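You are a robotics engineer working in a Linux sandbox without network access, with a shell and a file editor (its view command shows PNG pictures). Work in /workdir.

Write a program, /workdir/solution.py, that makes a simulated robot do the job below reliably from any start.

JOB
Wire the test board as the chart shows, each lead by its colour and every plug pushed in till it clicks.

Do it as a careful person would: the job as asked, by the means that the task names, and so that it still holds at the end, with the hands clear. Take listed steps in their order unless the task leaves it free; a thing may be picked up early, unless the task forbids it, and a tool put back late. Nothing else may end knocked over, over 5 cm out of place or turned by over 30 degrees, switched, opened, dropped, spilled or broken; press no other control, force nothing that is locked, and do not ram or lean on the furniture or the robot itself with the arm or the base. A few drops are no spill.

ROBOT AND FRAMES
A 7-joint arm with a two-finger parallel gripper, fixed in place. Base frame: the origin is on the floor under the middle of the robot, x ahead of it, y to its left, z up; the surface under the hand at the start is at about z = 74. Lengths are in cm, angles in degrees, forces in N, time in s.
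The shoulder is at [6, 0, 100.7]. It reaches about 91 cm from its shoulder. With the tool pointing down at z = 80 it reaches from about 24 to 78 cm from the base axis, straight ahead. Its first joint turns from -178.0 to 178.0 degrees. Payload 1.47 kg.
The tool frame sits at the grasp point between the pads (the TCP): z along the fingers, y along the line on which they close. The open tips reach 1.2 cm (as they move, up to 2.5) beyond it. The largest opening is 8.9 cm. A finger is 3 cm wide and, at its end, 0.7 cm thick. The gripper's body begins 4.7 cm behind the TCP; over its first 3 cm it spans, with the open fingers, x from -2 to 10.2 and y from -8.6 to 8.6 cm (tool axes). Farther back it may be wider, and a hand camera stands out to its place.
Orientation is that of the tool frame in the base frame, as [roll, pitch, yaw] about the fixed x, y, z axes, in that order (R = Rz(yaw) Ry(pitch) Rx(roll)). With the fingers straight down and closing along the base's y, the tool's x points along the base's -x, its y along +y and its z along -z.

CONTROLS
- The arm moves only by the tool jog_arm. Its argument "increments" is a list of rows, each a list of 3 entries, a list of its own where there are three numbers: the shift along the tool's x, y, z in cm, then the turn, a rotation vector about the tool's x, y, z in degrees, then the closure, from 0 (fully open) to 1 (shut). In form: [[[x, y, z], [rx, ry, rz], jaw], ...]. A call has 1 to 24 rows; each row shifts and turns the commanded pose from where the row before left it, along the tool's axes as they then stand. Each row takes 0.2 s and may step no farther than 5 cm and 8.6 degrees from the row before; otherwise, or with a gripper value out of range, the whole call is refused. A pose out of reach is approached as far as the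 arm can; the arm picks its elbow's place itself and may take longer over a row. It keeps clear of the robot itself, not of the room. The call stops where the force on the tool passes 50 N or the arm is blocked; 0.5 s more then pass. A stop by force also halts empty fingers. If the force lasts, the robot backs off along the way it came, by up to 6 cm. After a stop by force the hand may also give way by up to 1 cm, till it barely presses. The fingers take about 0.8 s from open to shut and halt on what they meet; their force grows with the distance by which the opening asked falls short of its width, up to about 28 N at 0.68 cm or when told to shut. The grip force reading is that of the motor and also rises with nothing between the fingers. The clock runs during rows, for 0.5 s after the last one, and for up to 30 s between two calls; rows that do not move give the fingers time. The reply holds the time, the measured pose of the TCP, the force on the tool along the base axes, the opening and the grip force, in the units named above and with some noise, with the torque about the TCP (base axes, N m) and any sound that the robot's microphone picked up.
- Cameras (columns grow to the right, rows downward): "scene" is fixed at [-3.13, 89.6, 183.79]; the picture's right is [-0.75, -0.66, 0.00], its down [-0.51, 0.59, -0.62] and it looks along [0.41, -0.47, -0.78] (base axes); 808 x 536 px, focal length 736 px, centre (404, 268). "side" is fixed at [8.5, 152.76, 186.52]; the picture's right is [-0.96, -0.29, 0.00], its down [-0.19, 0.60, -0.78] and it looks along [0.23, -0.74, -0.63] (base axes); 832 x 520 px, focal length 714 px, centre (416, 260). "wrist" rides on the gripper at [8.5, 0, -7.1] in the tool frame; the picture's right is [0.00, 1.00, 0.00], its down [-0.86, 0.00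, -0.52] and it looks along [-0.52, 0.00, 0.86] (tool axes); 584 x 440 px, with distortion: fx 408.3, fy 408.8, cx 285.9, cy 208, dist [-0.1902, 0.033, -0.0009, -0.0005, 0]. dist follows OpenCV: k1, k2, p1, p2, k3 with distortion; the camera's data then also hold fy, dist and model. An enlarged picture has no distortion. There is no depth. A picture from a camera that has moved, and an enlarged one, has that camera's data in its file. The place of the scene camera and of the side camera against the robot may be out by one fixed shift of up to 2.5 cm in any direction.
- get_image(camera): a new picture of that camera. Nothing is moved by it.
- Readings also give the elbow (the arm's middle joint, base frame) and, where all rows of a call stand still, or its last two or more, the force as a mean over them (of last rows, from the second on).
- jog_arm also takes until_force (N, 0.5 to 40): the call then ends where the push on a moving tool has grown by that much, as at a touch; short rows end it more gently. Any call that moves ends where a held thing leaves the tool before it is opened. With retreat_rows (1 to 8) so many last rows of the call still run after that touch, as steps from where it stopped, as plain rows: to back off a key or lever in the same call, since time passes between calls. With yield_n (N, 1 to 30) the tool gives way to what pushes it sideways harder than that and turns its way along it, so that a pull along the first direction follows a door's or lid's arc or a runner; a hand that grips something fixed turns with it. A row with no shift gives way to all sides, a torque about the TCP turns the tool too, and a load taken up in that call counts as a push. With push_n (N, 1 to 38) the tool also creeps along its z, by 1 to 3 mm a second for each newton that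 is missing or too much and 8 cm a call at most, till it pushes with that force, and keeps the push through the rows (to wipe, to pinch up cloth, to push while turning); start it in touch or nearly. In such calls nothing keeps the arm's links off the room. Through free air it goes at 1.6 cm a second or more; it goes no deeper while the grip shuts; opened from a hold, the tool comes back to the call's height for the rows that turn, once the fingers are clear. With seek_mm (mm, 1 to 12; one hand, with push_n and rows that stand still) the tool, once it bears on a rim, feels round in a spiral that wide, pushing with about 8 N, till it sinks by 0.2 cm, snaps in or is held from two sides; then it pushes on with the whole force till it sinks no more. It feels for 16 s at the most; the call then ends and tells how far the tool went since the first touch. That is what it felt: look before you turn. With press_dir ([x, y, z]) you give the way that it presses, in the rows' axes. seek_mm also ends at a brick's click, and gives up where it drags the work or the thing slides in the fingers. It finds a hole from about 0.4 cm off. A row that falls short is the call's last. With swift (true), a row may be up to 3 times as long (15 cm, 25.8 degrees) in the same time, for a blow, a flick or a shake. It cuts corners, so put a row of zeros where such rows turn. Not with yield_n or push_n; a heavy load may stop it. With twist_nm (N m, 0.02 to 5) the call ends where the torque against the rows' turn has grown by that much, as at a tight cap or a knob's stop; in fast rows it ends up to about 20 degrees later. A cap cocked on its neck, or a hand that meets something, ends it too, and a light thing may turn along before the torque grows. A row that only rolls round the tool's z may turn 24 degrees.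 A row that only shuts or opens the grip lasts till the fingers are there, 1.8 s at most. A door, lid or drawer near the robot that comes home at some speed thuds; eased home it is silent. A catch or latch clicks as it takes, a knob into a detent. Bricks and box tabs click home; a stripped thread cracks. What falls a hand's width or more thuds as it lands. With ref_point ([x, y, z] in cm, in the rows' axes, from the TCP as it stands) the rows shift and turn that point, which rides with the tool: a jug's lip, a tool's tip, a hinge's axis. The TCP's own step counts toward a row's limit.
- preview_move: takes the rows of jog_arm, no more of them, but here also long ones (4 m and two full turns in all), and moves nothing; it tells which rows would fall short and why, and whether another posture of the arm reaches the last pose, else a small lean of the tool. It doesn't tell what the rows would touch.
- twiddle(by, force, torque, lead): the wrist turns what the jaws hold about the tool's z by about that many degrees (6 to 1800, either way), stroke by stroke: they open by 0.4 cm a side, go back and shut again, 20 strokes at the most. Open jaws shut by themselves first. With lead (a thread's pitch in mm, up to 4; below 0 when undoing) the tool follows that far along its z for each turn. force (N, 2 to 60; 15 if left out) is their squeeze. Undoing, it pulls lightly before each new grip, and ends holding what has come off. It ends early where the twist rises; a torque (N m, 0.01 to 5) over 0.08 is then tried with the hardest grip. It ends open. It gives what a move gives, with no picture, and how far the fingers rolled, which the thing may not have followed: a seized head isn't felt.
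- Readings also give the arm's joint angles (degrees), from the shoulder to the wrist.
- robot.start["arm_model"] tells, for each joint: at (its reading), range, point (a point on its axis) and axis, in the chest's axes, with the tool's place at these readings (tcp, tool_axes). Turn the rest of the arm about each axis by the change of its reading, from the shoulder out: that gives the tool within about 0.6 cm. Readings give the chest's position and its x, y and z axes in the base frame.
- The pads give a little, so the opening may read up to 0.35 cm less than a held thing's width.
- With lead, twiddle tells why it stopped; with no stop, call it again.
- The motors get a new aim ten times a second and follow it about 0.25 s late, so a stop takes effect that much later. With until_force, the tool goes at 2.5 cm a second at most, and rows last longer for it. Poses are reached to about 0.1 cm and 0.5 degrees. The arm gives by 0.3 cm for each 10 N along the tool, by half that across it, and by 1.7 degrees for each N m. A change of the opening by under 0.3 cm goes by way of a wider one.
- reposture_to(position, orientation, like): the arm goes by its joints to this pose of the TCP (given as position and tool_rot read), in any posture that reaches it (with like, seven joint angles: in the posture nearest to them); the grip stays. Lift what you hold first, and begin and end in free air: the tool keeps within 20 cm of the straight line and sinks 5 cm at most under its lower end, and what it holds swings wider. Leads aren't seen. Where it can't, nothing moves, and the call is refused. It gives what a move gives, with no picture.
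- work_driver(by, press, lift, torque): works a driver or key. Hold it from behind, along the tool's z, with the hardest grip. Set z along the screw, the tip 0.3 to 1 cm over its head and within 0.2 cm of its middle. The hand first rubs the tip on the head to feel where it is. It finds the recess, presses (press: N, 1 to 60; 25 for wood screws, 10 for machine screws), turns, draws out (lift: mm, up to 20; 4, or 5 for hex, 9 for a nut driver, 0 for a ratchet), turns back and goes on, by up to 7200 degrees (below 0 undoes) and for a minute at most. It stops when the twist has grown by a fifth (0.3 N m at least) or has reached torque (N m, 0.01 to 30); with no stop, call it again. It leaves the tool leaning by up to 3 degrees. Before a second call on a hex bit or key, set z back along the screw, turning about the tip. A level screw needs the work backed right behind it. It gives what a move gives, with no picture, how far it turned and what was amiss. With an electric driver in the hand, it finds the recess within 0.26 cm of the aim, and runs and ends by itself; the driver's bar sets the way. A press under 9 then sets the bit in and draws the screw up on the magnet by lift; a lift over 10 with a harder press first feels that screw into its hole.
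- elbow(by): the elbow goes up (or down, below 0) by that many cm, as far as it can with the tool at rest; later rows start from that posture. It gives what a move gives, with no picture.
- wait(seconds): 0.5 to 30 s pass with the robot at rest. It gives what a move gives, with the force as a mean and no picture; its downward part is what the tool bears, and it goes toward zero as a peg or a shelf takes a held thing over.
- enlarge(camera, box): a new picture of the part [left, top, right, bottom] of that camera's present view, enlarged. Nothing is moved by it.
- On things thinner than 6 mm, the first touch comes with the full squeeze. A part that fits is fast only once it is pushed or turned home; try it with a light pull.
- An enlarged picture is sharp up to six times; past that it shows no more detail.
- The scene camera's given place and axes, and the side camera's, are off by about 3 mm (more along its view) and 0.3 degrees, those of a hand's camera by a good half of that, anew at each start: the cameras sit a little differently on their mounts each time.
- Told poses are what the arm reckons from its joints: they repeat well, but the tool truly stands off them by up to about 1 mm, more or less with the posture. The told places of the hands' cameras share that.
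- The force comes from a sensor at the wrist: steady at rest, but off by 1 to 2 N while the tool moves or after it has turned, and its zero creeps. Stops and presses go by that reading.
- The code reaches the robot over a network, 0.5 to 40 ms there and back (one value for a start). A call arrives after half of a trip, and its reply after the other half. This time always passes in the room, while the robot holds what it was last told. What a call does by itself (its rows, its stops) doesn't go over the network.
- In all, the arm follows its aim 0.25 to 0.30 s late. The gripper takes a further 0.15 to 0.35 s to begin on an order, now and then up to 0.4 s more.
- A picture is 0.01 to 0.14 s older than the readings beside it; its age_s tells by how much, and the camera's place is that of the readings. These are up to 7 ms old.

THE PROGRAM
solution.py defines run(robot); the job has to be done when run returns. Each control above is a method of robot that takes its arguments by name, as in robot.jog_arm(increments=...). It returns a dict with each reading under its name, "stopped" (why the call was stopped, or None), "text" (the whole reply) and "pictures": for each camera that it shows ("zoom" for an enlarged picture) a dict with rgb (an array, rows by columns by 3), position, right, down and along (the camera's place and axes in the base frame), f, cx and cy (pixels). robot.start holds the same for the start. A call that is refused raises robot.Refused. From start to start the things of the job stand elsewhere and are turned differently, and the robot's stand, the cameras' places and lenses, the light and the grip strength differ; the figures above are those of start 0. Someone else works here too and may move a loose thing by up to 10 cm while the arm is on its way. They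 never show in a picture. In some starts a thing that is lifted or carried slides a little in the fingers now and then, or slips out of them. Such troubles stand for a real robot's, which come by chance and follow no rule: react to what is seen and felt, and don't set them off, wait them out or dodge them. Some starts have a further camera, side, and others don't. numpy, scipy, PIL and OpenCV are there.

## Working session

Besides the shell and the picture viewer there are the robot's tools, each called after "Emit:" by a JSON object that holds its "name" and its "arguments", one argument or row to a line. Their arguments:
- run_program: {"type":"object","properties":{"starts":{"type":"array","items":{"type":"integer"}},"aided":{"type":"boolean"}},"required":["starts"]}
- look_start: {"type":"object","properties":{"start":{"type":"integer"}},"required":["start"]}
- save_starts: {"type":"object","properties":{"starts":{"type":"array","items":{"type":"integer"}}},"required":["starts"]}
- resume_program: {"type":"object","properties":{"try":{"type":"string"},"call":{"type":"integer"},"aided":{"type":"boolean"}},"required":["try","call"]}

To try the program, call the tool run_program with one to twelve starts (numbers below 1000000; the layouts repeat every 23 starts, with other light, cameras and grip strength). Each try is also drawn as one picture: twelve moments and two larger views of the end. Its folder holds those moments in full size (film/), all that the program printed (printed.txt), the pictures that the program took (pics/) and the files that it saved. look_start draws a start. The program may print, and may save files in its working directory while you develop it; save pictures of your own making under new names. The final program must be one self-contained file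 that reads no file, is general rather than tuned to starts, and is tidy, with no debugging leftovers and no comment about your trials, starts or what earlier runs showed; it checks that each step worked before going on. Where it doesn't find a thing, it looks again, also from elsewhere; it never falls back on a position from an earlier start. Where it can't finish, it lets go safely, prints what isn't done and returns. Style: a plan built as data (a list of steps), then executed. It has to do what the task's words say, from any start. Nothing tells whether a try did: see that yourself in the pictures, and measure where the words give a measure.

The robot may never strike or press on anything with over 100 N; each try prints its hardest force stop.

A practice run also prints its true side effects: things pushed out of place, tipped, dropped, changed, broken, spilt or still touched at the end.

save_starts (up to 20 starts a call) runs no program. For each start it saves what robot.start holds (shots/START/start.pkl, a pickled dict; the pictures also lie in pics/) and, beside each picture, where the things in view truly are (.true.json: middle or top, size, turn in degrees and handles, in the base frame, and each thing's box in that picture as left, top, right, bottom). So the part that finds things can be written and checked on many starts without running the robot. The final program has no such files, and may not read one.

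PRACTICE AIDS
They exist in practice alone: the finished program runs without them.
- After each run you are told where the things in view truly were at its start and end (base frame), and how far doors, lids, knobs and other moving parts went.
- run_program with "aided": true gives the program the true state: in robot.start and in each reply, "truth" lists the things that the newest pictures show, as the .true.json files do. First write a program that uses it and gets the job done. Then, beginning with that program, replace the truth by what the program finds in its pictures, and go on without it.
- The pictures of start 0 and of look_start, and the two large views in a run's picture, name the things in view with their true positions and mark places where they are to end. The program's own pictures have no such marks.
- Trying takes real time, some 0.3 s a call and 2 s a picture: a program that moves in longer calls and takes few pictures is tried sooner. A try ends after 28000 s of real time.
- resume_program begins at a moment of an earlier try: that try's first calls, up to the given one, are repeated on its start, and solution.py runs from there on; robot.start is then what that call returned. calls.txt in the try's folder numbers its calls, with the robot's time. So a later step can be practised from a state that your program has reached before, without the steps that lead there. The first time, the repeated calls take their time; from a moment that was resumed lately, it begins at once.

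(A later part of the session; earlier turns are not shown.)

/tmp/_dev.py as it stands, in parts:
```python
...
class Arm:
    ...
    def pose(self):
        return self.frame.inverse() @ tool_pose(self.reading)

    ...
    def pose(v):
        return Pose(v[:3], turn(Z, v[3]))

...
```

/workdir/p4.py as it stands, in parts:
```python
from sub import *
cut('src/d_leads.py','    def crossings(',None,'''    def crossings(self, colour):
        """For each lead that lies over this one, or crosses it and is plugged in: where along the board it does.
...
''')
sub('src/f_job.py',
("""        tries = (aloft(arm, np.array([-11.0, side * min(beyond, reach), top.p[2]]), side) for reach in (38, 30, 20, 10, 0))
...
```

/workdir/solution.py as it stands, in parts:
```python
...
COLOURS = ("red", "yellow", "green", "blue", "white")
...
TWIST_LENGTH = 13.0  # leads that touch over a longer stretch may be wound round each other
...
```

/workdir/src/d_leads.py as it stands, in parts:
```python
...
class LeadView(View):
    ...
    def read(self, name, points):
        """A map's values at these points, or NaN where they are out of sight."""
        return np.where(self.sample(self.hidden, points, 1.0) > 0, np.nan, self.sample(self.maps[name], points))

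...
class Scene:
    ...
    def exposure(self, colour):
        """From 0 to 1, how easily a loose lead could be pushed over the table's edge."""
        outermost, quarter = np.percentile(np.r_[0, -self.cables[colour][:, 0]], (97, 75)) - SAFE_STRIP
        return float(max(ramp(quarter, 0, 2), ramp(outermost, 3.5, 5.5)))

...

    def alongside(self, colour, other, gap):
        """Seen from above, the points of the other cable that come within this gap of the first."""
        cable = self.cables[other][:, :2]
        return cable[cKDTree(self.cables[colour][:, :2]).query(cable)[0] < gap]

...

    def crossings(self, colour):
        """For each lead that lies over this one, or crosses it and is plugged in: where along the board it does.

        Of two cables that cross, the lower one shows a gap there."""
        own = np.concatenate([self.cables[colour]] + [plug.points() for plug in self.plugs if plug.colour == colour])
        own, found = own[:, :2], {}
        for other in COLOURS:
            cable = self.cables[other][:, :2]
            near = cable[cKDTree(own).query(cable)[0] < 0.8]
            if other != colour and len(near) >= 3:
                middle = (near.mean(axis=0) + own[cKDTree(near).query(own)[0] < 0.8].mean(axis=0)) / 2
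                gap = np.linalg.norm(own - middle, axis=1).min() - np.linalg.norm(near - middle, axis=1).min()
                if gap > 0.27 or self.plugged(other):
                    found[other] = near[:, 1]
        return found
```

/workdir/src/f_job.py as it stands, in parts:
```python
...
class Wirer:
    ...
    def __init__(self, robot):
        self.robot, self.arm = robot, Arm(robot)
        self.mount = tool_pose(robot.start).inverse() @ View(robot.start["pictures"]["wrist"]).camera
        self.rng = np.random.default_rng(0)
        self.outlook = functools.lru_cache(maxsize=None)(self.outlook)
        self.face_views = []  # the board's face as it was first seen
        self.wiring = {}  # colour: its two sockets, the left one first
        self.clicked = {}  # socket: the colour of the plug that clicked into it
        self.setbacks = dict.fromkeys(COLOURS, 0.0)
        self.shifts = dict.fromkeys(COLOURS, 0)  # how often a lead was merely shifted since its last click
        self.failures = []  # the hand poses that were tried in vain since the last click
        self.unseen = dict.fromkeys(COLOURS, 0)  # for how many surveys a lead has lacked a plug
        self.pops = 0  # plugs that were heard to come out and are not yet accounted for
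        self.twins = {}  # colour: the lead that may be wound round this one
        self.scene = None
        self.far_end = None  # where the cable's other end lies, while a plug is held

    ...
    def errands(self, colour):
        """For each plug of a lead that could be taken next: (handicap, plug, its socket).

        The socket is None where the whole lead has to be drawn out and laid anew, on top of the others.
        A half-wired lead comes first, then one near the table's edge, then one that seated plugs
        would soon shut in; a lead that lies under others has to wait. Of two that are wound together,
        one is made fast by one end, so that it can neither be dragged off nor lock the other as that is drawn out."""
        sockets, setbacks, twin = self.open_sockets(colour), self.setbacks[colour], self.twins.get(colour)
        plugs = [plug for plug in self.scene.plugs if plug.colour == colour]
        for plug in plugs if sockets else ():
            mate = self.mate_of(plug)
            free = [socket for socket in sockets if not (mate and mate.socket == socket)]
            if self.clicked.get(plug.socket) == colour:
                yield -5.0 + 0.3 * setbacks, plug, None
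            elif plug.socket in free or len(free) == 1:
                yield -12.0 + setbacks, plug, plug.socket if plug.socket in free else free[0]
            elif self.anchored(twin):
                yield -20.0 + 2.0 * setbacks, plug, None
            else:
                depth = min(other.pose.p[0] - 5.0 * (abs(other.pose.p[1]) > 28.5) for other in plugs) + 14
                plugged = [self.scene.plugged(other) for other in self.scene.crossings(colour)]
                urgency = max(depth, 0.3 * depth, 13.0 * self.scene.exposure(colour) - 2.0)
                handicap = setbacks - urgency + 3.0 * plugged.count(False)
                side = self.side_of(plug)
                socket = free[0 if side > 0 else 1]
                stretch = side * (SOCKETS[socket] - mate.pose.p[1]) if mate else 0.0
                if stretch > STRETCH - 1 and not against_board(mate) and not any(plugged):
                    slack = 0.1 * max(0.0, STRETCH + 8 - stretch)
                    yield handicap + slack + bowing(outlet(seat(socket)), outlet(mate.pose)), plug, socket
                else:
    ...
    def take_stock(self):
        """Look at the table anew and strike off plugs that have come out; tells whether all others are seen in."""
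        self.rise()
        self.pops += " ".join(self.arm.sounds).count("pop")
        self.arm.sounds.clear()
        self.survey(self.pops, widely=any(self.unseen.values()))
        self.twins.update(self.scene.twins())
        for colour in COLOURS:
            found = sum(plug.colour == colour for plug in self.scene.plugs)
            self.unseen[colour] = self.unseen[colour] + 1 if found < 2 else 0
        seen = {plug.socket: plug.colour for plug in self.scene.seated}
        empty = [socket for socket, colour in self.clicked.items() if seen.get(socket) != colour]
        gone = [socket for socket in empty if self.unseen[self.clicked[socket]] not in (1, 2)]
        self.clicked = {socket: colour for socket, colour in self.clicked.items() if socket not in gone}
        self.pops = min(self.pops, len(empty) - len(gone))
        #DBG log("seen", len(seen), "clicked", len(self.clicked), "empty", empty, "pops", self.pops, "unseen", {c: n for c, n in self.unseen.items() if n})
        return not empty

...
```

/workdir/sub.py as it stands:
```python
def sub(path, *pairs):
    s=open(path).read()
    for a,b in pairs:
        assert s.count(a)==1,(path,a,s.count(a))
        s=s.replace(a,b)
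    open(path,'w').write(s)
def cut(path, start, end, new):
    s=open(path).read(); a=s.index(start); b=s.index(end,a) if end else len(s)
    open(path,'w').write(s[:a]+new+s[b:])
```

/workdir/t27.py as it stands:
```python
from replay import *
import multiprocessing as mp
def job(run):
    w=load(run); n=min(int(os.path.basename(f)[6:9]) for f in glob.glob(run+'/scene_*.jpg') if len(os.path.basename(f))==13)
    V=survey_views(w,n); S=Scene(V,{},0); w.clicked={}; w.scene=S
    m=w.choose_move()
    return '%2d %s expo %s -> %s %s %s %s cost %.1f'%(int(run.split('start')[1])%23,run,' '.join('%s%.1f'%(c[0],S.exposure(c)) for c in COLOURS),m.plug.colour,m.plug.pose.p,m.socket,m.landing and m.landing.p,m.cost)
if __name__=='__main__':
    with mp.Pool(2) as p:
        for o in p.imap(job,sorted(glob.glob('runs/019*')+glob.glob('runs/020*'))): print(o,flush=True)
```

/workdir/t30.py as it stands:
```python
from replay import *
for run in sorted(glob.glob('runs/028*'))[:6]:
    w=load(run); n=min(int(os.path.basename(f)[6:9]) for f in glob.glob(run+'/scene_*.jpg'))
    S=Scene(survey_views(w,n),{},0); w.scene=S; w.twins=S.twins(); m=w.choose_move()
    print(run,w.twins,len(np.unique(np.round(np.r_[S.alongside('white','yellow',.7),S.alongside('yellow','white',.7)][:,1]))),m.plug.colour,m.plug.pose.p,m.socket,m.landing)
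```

View /workdir/v/m.jpg

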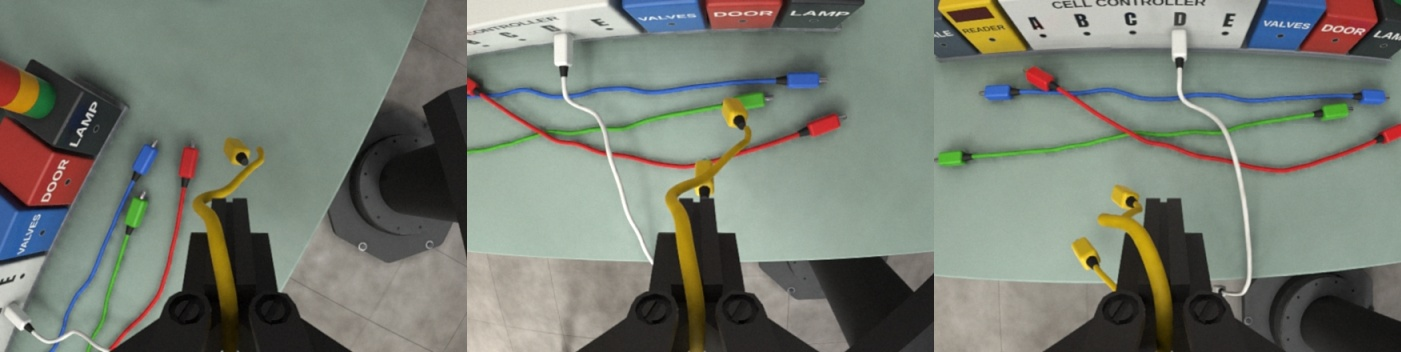

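```bash
cd /workdir && python3 - <<'E'
from sub import *
sub('src/f_job.py',
('''                yield -20.0 + 2.0 * setbacks, plug, None
''','''                gaps = [np.linalg.norm(end.pose.p - plug.pose.p) for end in self.scene.loose if end.colour == twin]
                yield -24.0 + 2.0 * setbacks + 0.2 * sum(gaps), plug, None
'''),
('''        would soon shut in; a lead that lies under others has to wait. Of two that are wound together,
        one is made fast by one end, so that it can neither be dragged off nor lock the other as that is drawn out."""''',
'''        would soon shut in; a lead that lies under others has to wait. Of two that are wound together,
        one is seated by one end only, and the other is drawn off over its free end."""'''))
E
for s in 251 49 46 59 55 52 71; do echo == $s; grep -E 'MOVE|TROUBLE|SNAG| pushed' runs/026_start$s/log.txt | grep -v "pushed 3.0.*snap" | sed 's/ tool.*//' | cut -c1-110; done;  python3 mont.py v/m.jpg 3 0.55 $(ls runs/026_start59/scene_*.jpg | sort -t_ -k3 -n) $(ls runs/026_start52/scene_*.jpg | sort -t_ -k3 -n)
```

```text
== 251
22 t42 MOVE yellow [-21.77  14.32   0.7 ] A None cost 0.03 o 2.8 slide 0.0
51 t108 MOVE yellow [-20.94 -19.01   0.7 ] VALVES None cost 0.03 o 2.8 slide 0.0
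80 t184 MOVE green [-6.07 25.21  0.69] E [-13. -33.  46.] cost 0.65 o 2.8 slide 0.0
124 t315 MOVE green [-11.46 -39.23   0.7 ] DOOR None cost 0.03 o 2.8 slide 0.0
153 t377 MOVE blue [ -5.19 -29.9    0.7 ] READER [-13.  -12.4  46. ] cost 0.80 o 2.1 slide 0.0
193 t486 MOVE blue [-14.93 -11.16   1.29] B None cost 2.20 o 2.1 slide 5.5
208 t528 pushed 3.0 [-2.24  0.05  0.15] [] roll -0
228 t574 MOVE blue [-11.96 -15.08   0.7 ] B None cost 0.61 o 2.1 slide 0.0
243 t626 pushed 3.0 [-0.23 -0.1   0.34] [] roll -0
248 t637 pushed 10.0 [0.07 0.01 0.32] ['snap'] roll -0
262 t656 MOVE red [ -8.49 -30.84   0.7 ] SCALE [-10.5  -9.4  46. ] cost 0.03 o 2.8 slide 0.0
303 t773 MOVE red [-14.51  -9.43   1.02] C None cost 2.19 o 2.8 slide 0.0
332 t835 MOVE white [-14.65 -24.42   0.7 ] D [-10.5 -31.5  46. ] cost 0.03 o 2.8 slide 0.0
372 t949 MOVE white [-13.88 -33.71   0.7 ] LAMP None cost 0.03 o 2.8 slide 0.0
== 49
22 t34 MOVE red [-21.41  22.04   0.7 ] SCALE None cost 0.04 o 2.8 slide 0.0
51 t92 MOVE red [-15.25  -9.07   0.69] C None cost 0.39 o 2.1 slide 0.0
80 t159 MOVE yellow [-22.84  10.24   0.69] A None cost 0.04 o 2.8 slide 0.0
109 t225 MOVE yellow [-17.66 -20.68   0.69] VALVES None cost 0.03 o 2.8 slide 0.0
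138 t296 MOVE blue [ -5.29 -21.62   0.69] None None cost 3.61 o 0.0 slide 0.0
158 t343 MOVE blue [-11.22 -20.42   0.7 ] READER [-13.  -15.4  46. ] cost 0.04 o 2.8 slide 0.0
198 t445 MOVE blue [-16.74 -14.44   0.7 ] B None cost 2.74 o 2.1 slide 0.0
228 t514 MOVE green [ -9.38 -13.47   0.69] None [ -8. -33.  46.] cost 3.25 o 2.8 slide 0.0
254 t567 MOVE green [-12.02 -15.83   0.69] E [ -8. -33.  46.] cost 0.03 o 2.8 slide 0.0
294 t664 MOVE green [-12.35 -38.82   0.7 ] DOOR None cost 0.03 o 2.8 slide 0.0
323 t727 MOVE white [-16.5   21.99   0.7 ] D [-10.5 -31.5  46. ] cost 0.03 o 2.8 slide 0.0
367 t854 MOVE white [-15.04 -33.61   0.7 ] LAMP None cost 0.03 o 2.8 slide 0.0
== 46
22 t36 MOVE white [-16.29  -9.85   0.7 ] LAMP None cost 0.04 o 2.8 slide 0.0
51 t104 MOVE yellow [-21.     8.15   0.69] A None cost 0.61 o 2.1 slide 0.0
80 t170 MOVE yellow [-19.16 -19.41   0.69] VALVES None cost 0.03 o 2.8 slide 0.0
109 t241 MOVE white [-17.73   9.56   0.69] D None cost 3.59 o 2.1 slide 0.0
139 t310 MOVE red [-12.49 -27.82   0.69] SCALE [-10.5  -6.4  46. ] cost 0.03 o 2.8 slide 0.0
181 t426 MOVE blue [-5.88 17.56  0.69] READER [-13.  -12.4  46. ] cost 0.97 o 2.1 slide 0.0
223 t550 MOVE blue [-14.04 -10.52   0.72] B None cost 2.03 o 2.1 slide 0.0
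252 t611 MOVE red [-10.55  -7.49   1.03] C None cost 3.87 o 2.8 slide 5.4
260 t634 TROUBLE the fingers shut to 0.35 cm on the red plug
278 t661 MOVE red [-11.9  -10.17   0.71] C None cost 4.06 o 2.1 slide -4.0
286 t680 TROUBLE the fingers shut to 0.56 cm on the red plug
301 t705 MOVE red [-12.01  -7.46   1.81] C None cost 2.13 o 2.8 slide 0.0
316 t750 pushed 3.0 [-0.11  0.05  1.08] [] roll -0
321 t768 pushed 10.0 [-0.03 -0.09  1.02] ['snap'] roll -0
335 t784 MOVE green [-10.43 -20.66   0.69] E [ -8. -33.  46.] cost 2.46 o 2.1 slide 0.0
376 t899 MOVE green [-10.39 -38.68   0.7 ] DOOR None cost 0.03 o 2.8 slide 0.0
== 59
22 t37 MOVE yellow [-19.19  16.39   0.7 ] A None cost 0.04 o 2.8 slide 0.0
51 t104 MOVE yellow [-20.91 -19.07   0.7 ] VALVES None cost 0.03 o 2.8 slide 0.0
80 t171 MOVE blue [ -5.12 -20.77   0.69] None None cost 3.61 o 0.0 slide 0.0
100 t220 MOVE blue [-10.92 -19.75   0.69] READER [-10.5  -9.4  46. ] cost 1.18 o 2.8 slide 0.0
140 t332 MOVE blue [-12.04 -11.35   1.3 ] B None cost 2.15 o 2.8 slide 0.0
169 t394 MOVE green [-8.08 25.62  0.7 ] E [-13. -33.  46.] cost 0.03 o 2.8 slide 0.0
214 t522 MOVE green [ -8.85 -28.79   0.69] DOOR None cost 0.03 o 2.8 slide 0.0
242 t576 MOVE white [-11.81  24.46   0.69] D [-10.5 -31.5  46. ] cost 0.03 o 2.8 slide 0.0
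287 t710 MOVE white [-13.17 -33.1    0.7 ] LAMP None cost 0.03 o 2.8 slide 0.0
315 t761 MOVE red [-14.3   -0.2    1.13] SCALE [-10.5  -9.4  46. ] cost 0.02 o 2.8 slide 0.0
322 t777 TROUBLE the fingers shut to 1.96 cm on the red plug
337 t798 MOVE red [-14.24  -0.18   0.71] SCALE [-10.5  -9.4  46. ] cost 2.53 o 2.8 slide 0.0
344 t818 TROUBLE the fingers shut to 1.96 cm on the red plug
359 t840 MOVE red [-14.29  -0.16   1.05] SCALE [-10.5  -9.4  46. ] cost 0.51 o 2.8 slide 0.0
402 t964 MOVE red [-14.2   -6.31   1.54] C None cost 0.86 o 2.1 slide 0.0
== 55
22 t43 MOVE yellow [-12.75  16.33   0.7 ] A None cost 0.96 o 2.8 slide 0.0
50 t103 MOVE yellow [-20.86 -19.17   0.7 ] VALVES None cost 0.03 o 2.8 slide 0.0
79 t163 MOVE white [-14.93  -7.95   0.69] LAMP None cost 1.41 o 2.1 slide 0.0
108 t225 MOVE white [-19.81   7.86   0.69] D None cost 0.04 o 2.8 slide 0.0
137 t292 MOVE green [-10.71  24.03   0.7 ] DOOR [-13.   15.4  46. ] cost 0.03 o 2.8 slide 0.0
176 t415 MOVE green [-13.18  14.91   0.7 ] E None cost 0.03 o 2.8 slide 0.0
205 t480 MOVE blue [ -2.34 -19.79   0.7 ] None None cost 5.49 o 0.0 slide 0.0
225 t529 MOVE red [-11.63 -22.16   0.7 ] None [-8. 33. 46.] cost 3.76 o 2.8 slide 0.0
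251 t586 MOVE red [-14.19 -25.97   0.7 ] C [-8. 33. 46.] cost 0.03 o 2.8 slide 0.0
296 t718 MOVE red [-13.74  30.98   0.69] SCALE None cost 0.15 o 2.8 slide 0.0
325 t777 MOVE blue [-3.65 18.05  0.7 ] None None cost 4.43 o 0.0 slide 0.0
345 t820 MOVE blue [-9.25 18.39  0.7 ] READER [-10.5 -15.4  46. ] cost 0.04 o 2.8 slide 0.0
388 t933 MOVE blue [-12.97 -11.68   0.71] None None cost 3.75 o 2.1 slide 0.0
414 t979 MOVE blue [-12.32 -13.86   0.71] B None cost 1.44 o 2.1 slide 0.0
429 t1032 pushed 3.0 [-0.04  0.1   0.53] [] roll -0
434 t1050 pushed 10.0 [0.21 0.05 0.37] ['snap'] roll -0
== 52
22 t36 MOVE yellow [-22.54  16.58   0.7 ] A None cost 0.03 o 2.8 slide 0.0
51 t102 MOVE yellow [-22.37 -18.53   0.69] VALVES None cost 0.04 o 2.8 slide 0.0
80 t166 MOVE green [-3.68 27.91  0.7 ] None None cost 3.52 o 0.0 slide 0.0
100 t214 MOVE green [-8.22 27.03  0.7 ] E [-13. -33.  46.] cost 0.04 o 2.8 slide 0.0
144 t351 MOVE green [-17.91 -38.28   0.7 ] DOOR None cost 0.03 o 2.8 slide 0.0
173 t418 MOVE blue [-5.75 17.16  0.7 ] READER [ -8.  -15.4  46. ] cost 0.90 o 2.1 slide 0.0
215 t543 MOVE blue [-14.61 -15.83   0.69] B None cost 5.03 o 2.1 slide -5.5
245 t606 MOVE red [ -8.2  -28.19   0.7 ] SCALE [-10.5  -3.4  46. ] cost 0.03 o 2.8 slide 0.0
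286 t712 MOVE red [-11.13  -5.83   0.71] C None cost 4.58 o 2.1 slide -2.5
295 t734 TROUBLE the fingers shut to 1.96 cm on the red plug
310 t759 MOVE red [-11.16  -5.75   0.71] None None cost 5.86 o 2.1 slide 0.0
336 t807 MOVE red [-10.44  -5.77   0.7 ] C None cost 1.60 o 2.1 slide 0.0
364 t858 MOVE white [-14.93  32.75   0.7 ] D [-10.5 -31.5  46. ] cost 0.03 o 2.8 slide 0.0
409 t981 MOVE white [-12.53 -34.14   0.69] LAMP None cost 0.03 o 2.8 slide 0.0
== 71
22 t35 MOVE blue [ -2.69 -24.32   0.69] None None cost 5.02 o 0.0 slide 0.0
42 t85 MOVE red [-6.01  9.04  0.69] None None cost 3.49 o 0.0 slide 0.0
62 t128 MOVE red [-8.92  9.28  0.69] SCALE None cost 2.60 o 2.1 slide 0.0
91 t187 MOVE red [ -6.05 -10.53   0.7 ] None None cost 3.88 o 0.0 slide 0.0
111 t232 MOVE red [ -9.38 -10.69   0.7 ] C None cost 7.14 o 2.1 slide 0.0
140 t301 MOVE blue [ -8.75 -20.03   0.7 ] READER [ -8.  -12.4  46. ] cost 1.32 o 2.8 slide 0.0
180 t410 MOVE blue [ -8.29 -12.59   0.7 ] B None cost 3.02 o 2.1 slide -2.5
210 t472 MOVE white [-9.12 28.65  0.69] D [-13.  -31.5  46. ] cost 0.03 o 2.8 slide 0.0
254 t608 MOVE white [-15.36 -33.64   0.7 ] LAMP None cost 0.03 o 2.8 slide 0.0
282 t663 MOVE yellow [ -9.13 -32.37   0.7 ] A [ -8. -15.  46.] cost 0.03 o 2.8 slide 0.0
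323 t772 MOVE yellow [-12.08 -19.92   0.7 ] VALVES None cost 5.70 o 2.1 slide -5.5
352 t831 MOVE green [-16.31 -18.91   0.7 ] E [-10.5 -33.   46. ] cost 0.03 o 2.8 slide 0.0
392 t939 MOVE green [-15.72 -38.27   0.7 ] DOOR None cost 0.03 o 2.8 slide 0.0
```

View /workdir/v/m.jpg

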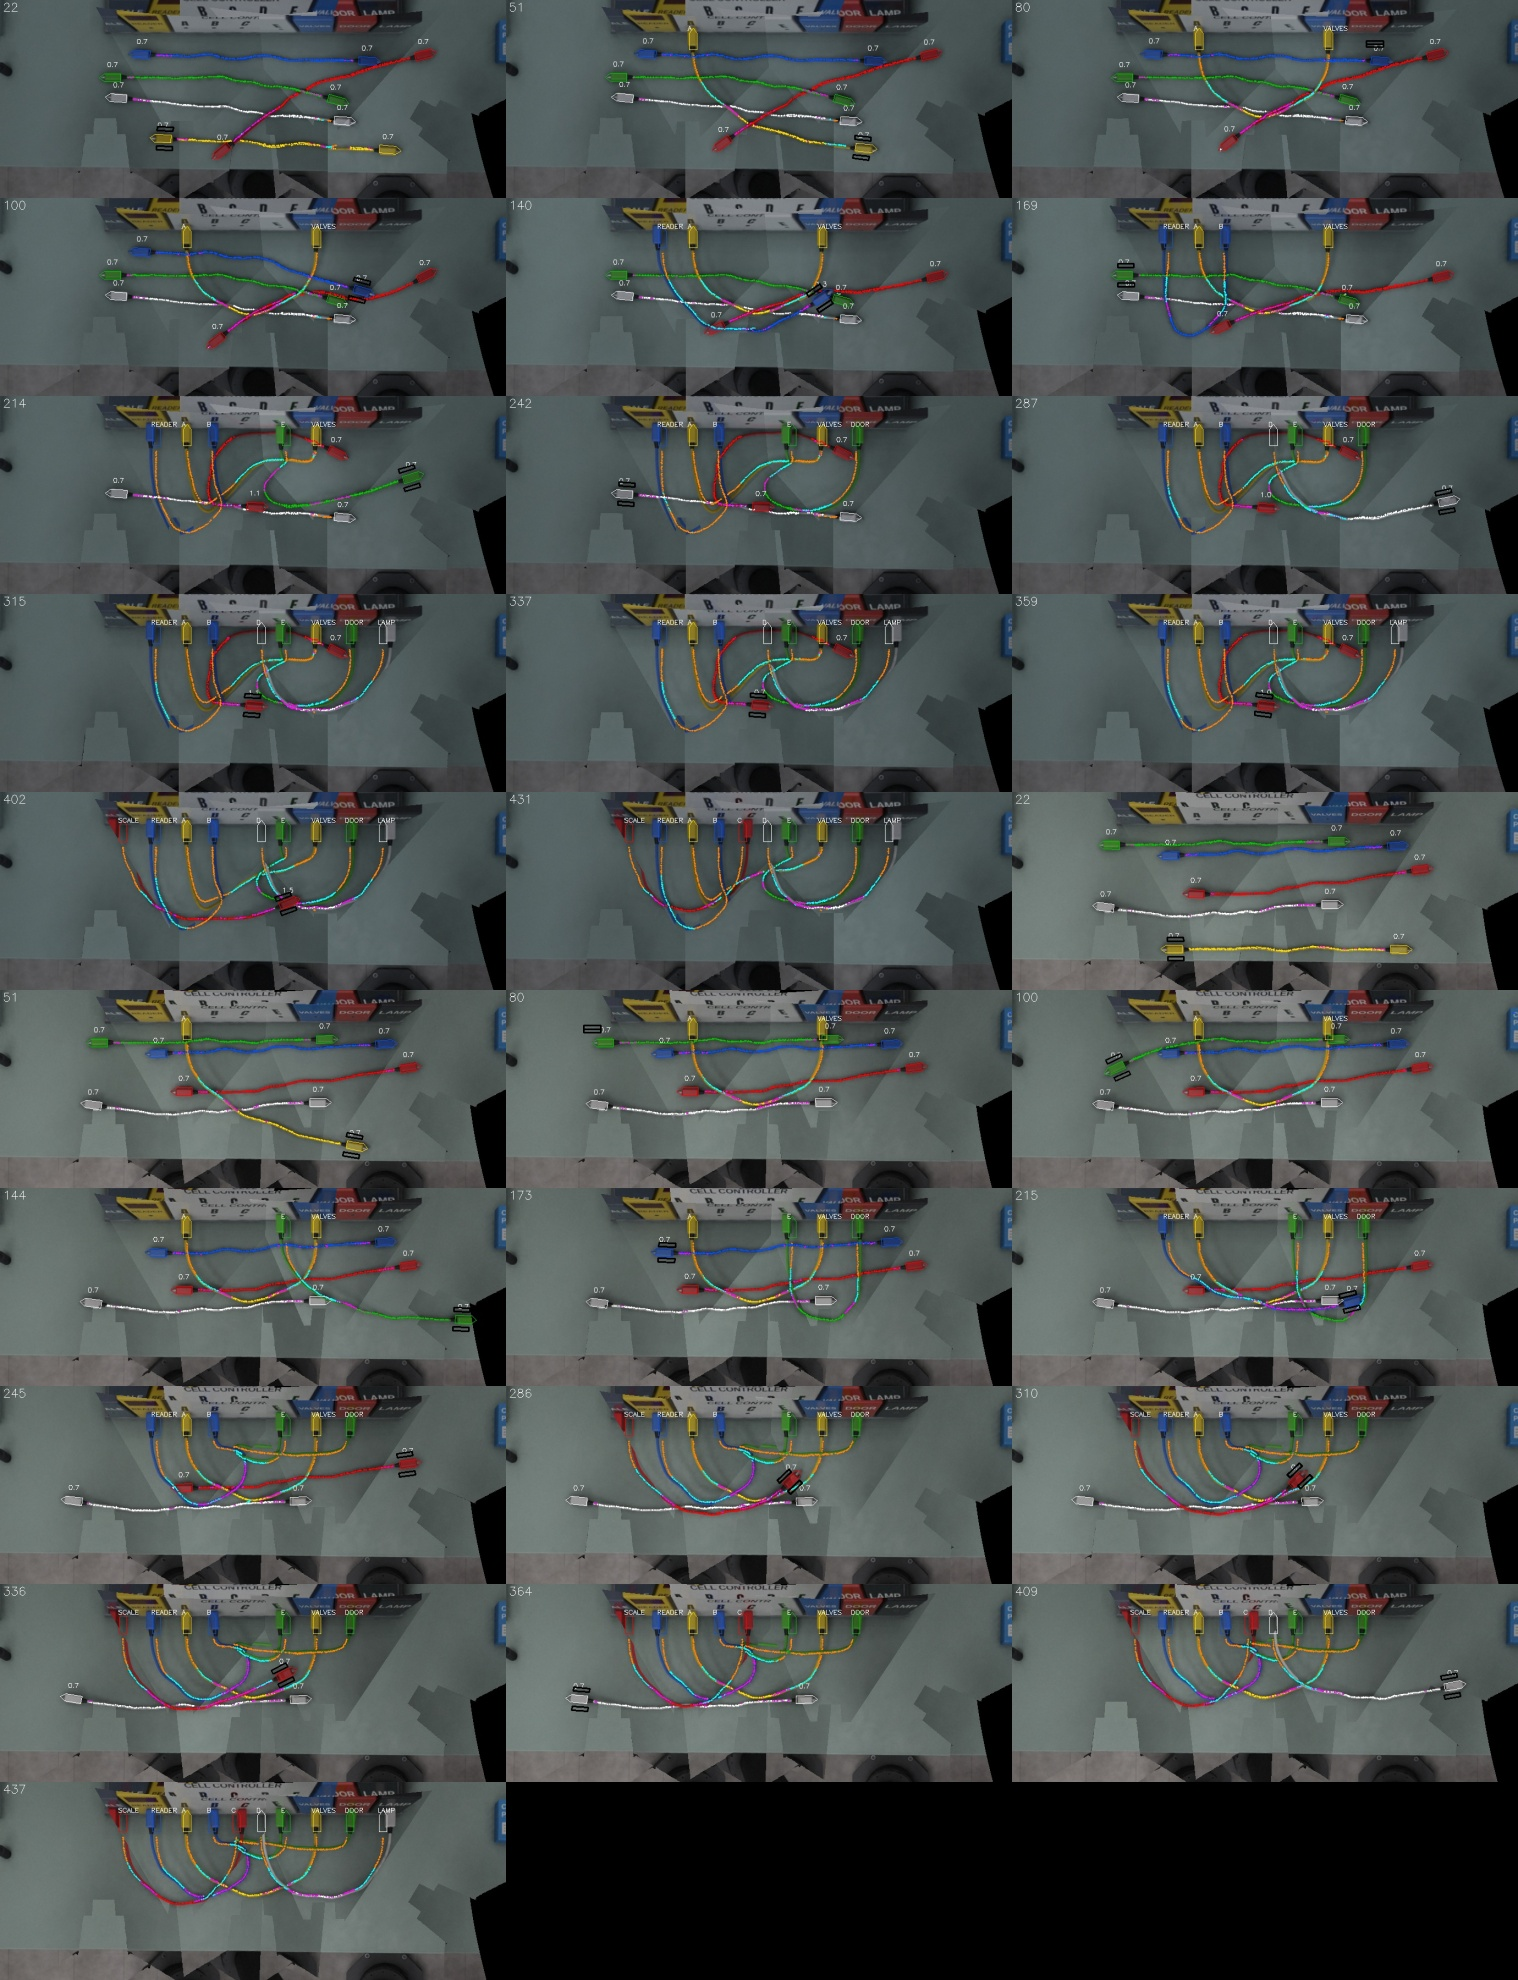

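```bash
cd /workdir && for r in runs/019* runs/020* runs/026*; do echo $r L$(( ${r##*start} % 23 )) moves $(grep -c MOVE $r/log.txt) trouble $(grep -c TROUBLE $r/log.txt) snag $(grep -c SNAG $r/log.txt) miss $(grep ' pushed' $r/log.txt | grep -vc snap) hard $(grep MOVE $r/log.txt | grep -v 'None \(None\|\[.*\]\) cost' | awk '{for(i=1;i<NF;i++) if($i=="cost" && $(i+1)>2) n++} END{print n+0}') order $(grep MOVE $r/log.txt | awk '{printf "%s", substr($4,1,1)}'); done; for r in runs/021* runs/022*; do echo -n "${r##*start}:$(grep -c Starting $r/printed.txt) "; done
```

```text
runs/019_start12 L12 moves 11 trouble 0 snag 1 miss 1 hard 1 order ggbbrrryyww
runs/019_start13 L13 moves 12 trouble 1 snag 0 miss 0 hard 2 order bbbggyywwrrr
runs/019_start14 L14 moves 12 trouble 0 snag 0 miss 0 hard 2 order ggbbbwwyyrrr
runs/019_start16 L16 moves 12 trouble 0 snag 0 miss 2 hard 0 order bbgggyywwwrr
runs/019_start18 L18 moves 11 trouble 0 snag 0 miss 6 hard 2 order ggbbbwwrryy
runs/019_start19 L19 moves 11 trouble 0 snag 0 miss 0 hard 1 order ggbbbrrwwyy
runs/019_start28 L5 moves 11 trouble 0 snag 0 miss 1 hard 3 order ggbbbrryyww
runs/019_start3 L3 moves 11 trouble 0 snag 0 miss 0 hard 2 order bggbbwwrryy
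runs/020_start20 L20 moves 11 trouble 0 snag 0 miss 1 hard 1 order ggbbbrrwwyy
runs/020_start22 L22 moves 12 trouble 1 snag 0 miss 2 hard 2 order bbbggrrrwwyy
runs/020_start32 L9 moves 15 trouble 3 snag 0 miss 2 hard 4 order brrbbggggggyyww
runs/020_start36 L13 moves 13 trouble 1 snag 0 miss 0 hard 4 order bbbbggrryyyww
runs/020_start38 L15 moves 12 trouble 1 snag 0 miss 1 hard 2 order ggbbbwwrryyy
runs/020_start39 L16 moves 10 trouble 0 snag 0 miss 3 hard 1 order bbggwwrryy
runs/020_start44 L21 moves 10 trouble 0 snag 0 miss 0 hard 1 order ggbbrryyww
runs/020_start48 L2 moves 18 trouble 3 snag 0 miss 0 hard 7 order brrrrrrrrbbwwyyggg
runs/026_start245 L15 moves 22 trouble 1 snag 6 miss 5 hard 4 order wwbrrggbbyyyywyyyyywyy
runs/026_start251 L21 moves 11 trouble 0 snag 0 miss 2 hard 2 order yyggbbbrrww
runs/026_start46 L0 moves 12 trouble 2 snag 0 miss 1 hard 6 order wyywrbbrrrgg
runs/026_start49 L3 moves 12 trouble 0 snag 0 miss 0 hard 1 order rryybbbgggww
runs/026_start52 L6 moves 13 trouble 1 snag 0 miss 0 hard 2 order yygggbbrrrrww
runs/026_start55 L9 moves 14 trouble 0 snag 0 miss 1 hard 0 order yywwggbrrrbbbb
runs/026_start59 L13 moves 13 trouble 2 snag 0 miss 0 hard 2 order yybbbggwwrrrr
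runs/026_start71 L2 moves 13 trouble 0 snag 0 miss 0 hard 4 order brrrrbbwwyygg
100:1 102:0 103:2 104:0 109:1 92:1 93:0 95:1 96:2 97:1 98:1 99:0 232:1 233:1 239:2 243:0 244:0 245:0 246:0 248:0 249:0 250:3 251:5 252:0 
```

```bash
cd /workdir && python3 - <<'E'
from sub import *
cut('src/d_leads.py','    def alongside(self','    def crossings(self','''    def shared_length(self, colour, other):
        """Over how many centimetres along the board two cables touch."""
        cables = self.cables[colour][:, :2], self.cables[other][:, :2]
        touching = [one[cKDTree(two).query(one)[0] < 0.7] for one, two in (cables, cables[::-1])]
        return len(np.unique(np.round(np.concatenate(touching)[:, 1])))

    def twins(self):
        """For each lead that may be wound round another: that other."""
        return {one: other for one, other in itertools.permutations(COLOURS, 2)
                if self.shared_length(one, other) > TWIST_LENGTH}

''')
sub('src/f_job.py',
('''        self.twins = {}  # colour: the lead that may be wound round this one
''','''        self.twins = None  # colour: the lead that was first found wound round this one
'''),
('''        self.twins.update(self.scene.twins())
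''','''        if self.twins is None:
            self.twins = self.scene.twins()
'''),
('''urgency = max(depth, 0.3 * depth, 13.0 * self.scene.exposure(colour) - 2.0)''','''urgency = 15.0 if twin else max(depth, 0.3 * depth, 13.0 * self.scene.exposure(colour) - 2.0)'''))
E
sed -n '/def shared_length/,/def crossings/p' src/d_leads.py; sed -n '/def errands/,/def moves_for/p' src/f_job.py; python3 t30.py; sed -i 's/w.scene=S$/w.scene=S; w.twins=S.twins()/' t27.py t16.py; OMP_NUM_THREADS=1 python3 t27.py; ./build.sh final; awk 'length>120' solution.py; grep -n 'DBG\|debug\|log(' solution.py; python3 -m pyflakes solution.py 2>&1 | head; wc -l solution.py; python3 - <<'E'
import re,ast
s=open('/workdir/solution.py').read()
names=set(re.findall(r'def (\w+)',s))|set(re.findall(r'\b([A-Z][A-Z_]{2,})\b',s))
print([n for n in names if len(re.findall(r'\b'+n+r'\b',s))<2])
E
rm -rf src_v8; cp -r src src_v8; cp solution.py solution_v8_final.py
```

```text
    def shared_length(self, colour, other):
        """Over how many centimetres along the board two cables touch."""
        cables = self.cables[colour][:, :2], self.cables[other][:, :2]
        touching = [one[cKDTree(two).query(one)[0] < 0.7] for one, two in (cables, cables[::-1])]
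        return len(np.unique(np.round(np.concatenate(touching)[:, 1])))

    def twins(self):
        """For each lead that may be wound round another: that other."""
        return {one: other for one, other in itertools.permutations(COLOURS, 2)
                if self.shared_length(one, other) > TWIST_LENGTH}

    def crossings(self, colour):
    def errands(self, colour):
        """For each plug of a lead that could be taken next: (handicap, plug, its socket).

        The socket is None where the whole lead has to be drawn out and laid anew, on top of the others.
        A half-wired lead comes first, then one near the table's edge, then one that seated plugs
        would soon shut in; a lead that lies under others has to wait. Of two that are wound together,
        one is seated by one end only, and the other is drawn off over its free end."""
        sockets, setbacks, twin = self.open_sockets(colour), self.setbacks[colour], self.twins.get(colour)
        plugs = [plug for plug in self.scene.plugs if plug.colour == colour]
        for plug in plugs if sockets else ():
            mate = self.mate_of(plug)
            free = [socket for socket in sockets if not (mate and mate.socket == socket)]
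            if self.clicked.get(plug.socket) == colour:
                yield -5.0 + 0.3 * setbacks, plug, None
            elif plug.socket in free or len(free) == 1:
                yield -12.0 + setbacks, plug, plug.socket if plug.socket in free else free[0]
            elif self.anchored(twin):
                gaps = [np.linalg.norm(end.pose.p - plug.pose.p) for end in self.scene.loose if end.colour == twin]
                yield -24.0 + 2.0 * setbacks + 0.2 * sum(gaps), plug, None
            else:
                depth = min(other.pose.p[0] - 5.0 * (abs(other.pose.p[1]) > 28.5) for other in plugs) + 14
                plugged = [self.scene.plugged(other) for other in self.scene.crossings(colour)]
                urgency = 15.0 if twin else max(depth, 0.3 * depth, 13.0 * self.scene.exposure(colour) - 2.0)
                handicap = setbacks - urgency + 3.0 * plugged.count(False)
                side = self.side_of(plug)
                socket = free[0 if side > 0 else 1]
                stretch = side * (SOCKETS[socket] - mate.pose.p[1]) if mate else 0.0
                if stretch > STRETCH - 1 and not against_board(mate) and not any(plugged):
                    slack = 0.1 * max(0.0, STRETCH + 8 - stretch)
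                    yield handicap + slack + bowing(outlet(seat(socket)), outlet(mate.pose)), plug, socket
                else:
                    yield handicap + (12.0 if twin else 2.0), plug, None

    def moves_for(self, plug, socket):
12 runs/019_start12 expo r0.0 y1.0 g0.0 b0.0 w0.0 -> yellow [-20.14  14.77   0.7 ] A None cost 0.0
13 runs/019_start13 expo r0.0 y1.0 g0.0 b0.0 w0.0 -> yellow [-19.13  16.41   0.7 ] A None cost 0.0
14 runs/019_start14 expo r0.0 y0.4 g0.0 b0.0 w0.0 -> green [ -8.52 -21.61   0.7 ] DOOR None cost 1.2
16 runs/019_start16 expo r0.0 y1.0 g0.0 b0.0 w0.0 -> yellow [-20.09  16.8    0.7 ] A None cost 0.0
18 runs/019_start18 expo r0.0 y1.0 g0.0 b0.0 w0.0 -> yellow [-19.78  11.89   0.69] A None cost 0.0
19 runs/019_start19 expo r0.0 y1.0 g0.0 b0.0 w0.0 -> yellow [-18.8   16.61   0.7 ] A None cost 0.2
 5 runs/019_start28 expo r0.0 y1.0 g0.0 b0.0 w0.2 -> yellow [-21.    17.39   0.7 ] A None cost 0.0
 3 runs/019_start3 expo r1.0 y1.0 g0.0 b0.0 w0.9 -> red [-21.49  22.05   0.7 ] SCALE None cost 0.0
20 runs/020_start20 expo r0.0 y1.0 g0.0 b0.0 w0.0 -> yellow [-18.97  16.07   0.7 ] A None cost 0.0
22 runs/020_start22 expo r0.0 y1.0 g0.0 b0.0 w0.2 -> yellow [-19.38   9.79   0.69] A None cost 0.0
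 9 runs/020_start32 expo r0.0 y1.0 g0.0 b0.0 w0.8 -> yellow [-20.74 -22.66   0.7 ] VALVES None cost 0.0
13 runs/020_start36 expo r0.0 y1.0 g0.0 b0.0 w0.0 -> yellow [-19.24  16.31   0.7 ] A None cost 0.0
15 runs/020_start38 expo r0.0 y0.6 g0.0 b0.0 w0.7 -> yellow [-18.88  14.67   0.7 ] A None cost 0.2
16 runs/020_start39 expo r0.0 y1.0 g0.0 b0.0 w0.0 -> yellow [-20.03  16.81   0.7 ] A None cost 0.0
21 runs/020_start44 expo r0.0 y1.0 g0.0 b0.0 w0.1 -> yellow [-21.69  14.24   0.7 ] A None cost 0.0
 2 runs/020_start48 expo r0.0 y0.0 g0.0 b0.0 w0.0 -> blue [ -2.68 -24.25   0.7 ] None None cost 5.8
396:            total = total + np.log(np.maximum(share, 0) + (0.5 if colour == "dark" else 0.05))
407:    shade = np.log(smooth(view.rgb.mean(axis=-1), 0.8) + 10)
434:    shade = np.log(smooth(view.rgb.mean(axis=-1), 0.5) + 15)
python3.13: No module named pyflakes
1666 solution.py
['TM_CCOEFF', 'ZXY', '__matmul__', 'ABCDE', 'INTER_AREA', 'CONTROLLER']Traceback (most recent call last):
  File "/workdir/t30.py", line 5, in <module>
    print(run,w.twins,len(np.unique(np.round(np.r_[S.alongside('white','yellow',.7),S.alongside('yellow','white',.7)][:,1]))),m.plug.colour,m.plug.pose.p,m.socket,m.landing)
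                                                   ^^^^^^^^^^^
AttributeError: 'Scene' object has no attribute 'alongside'
```

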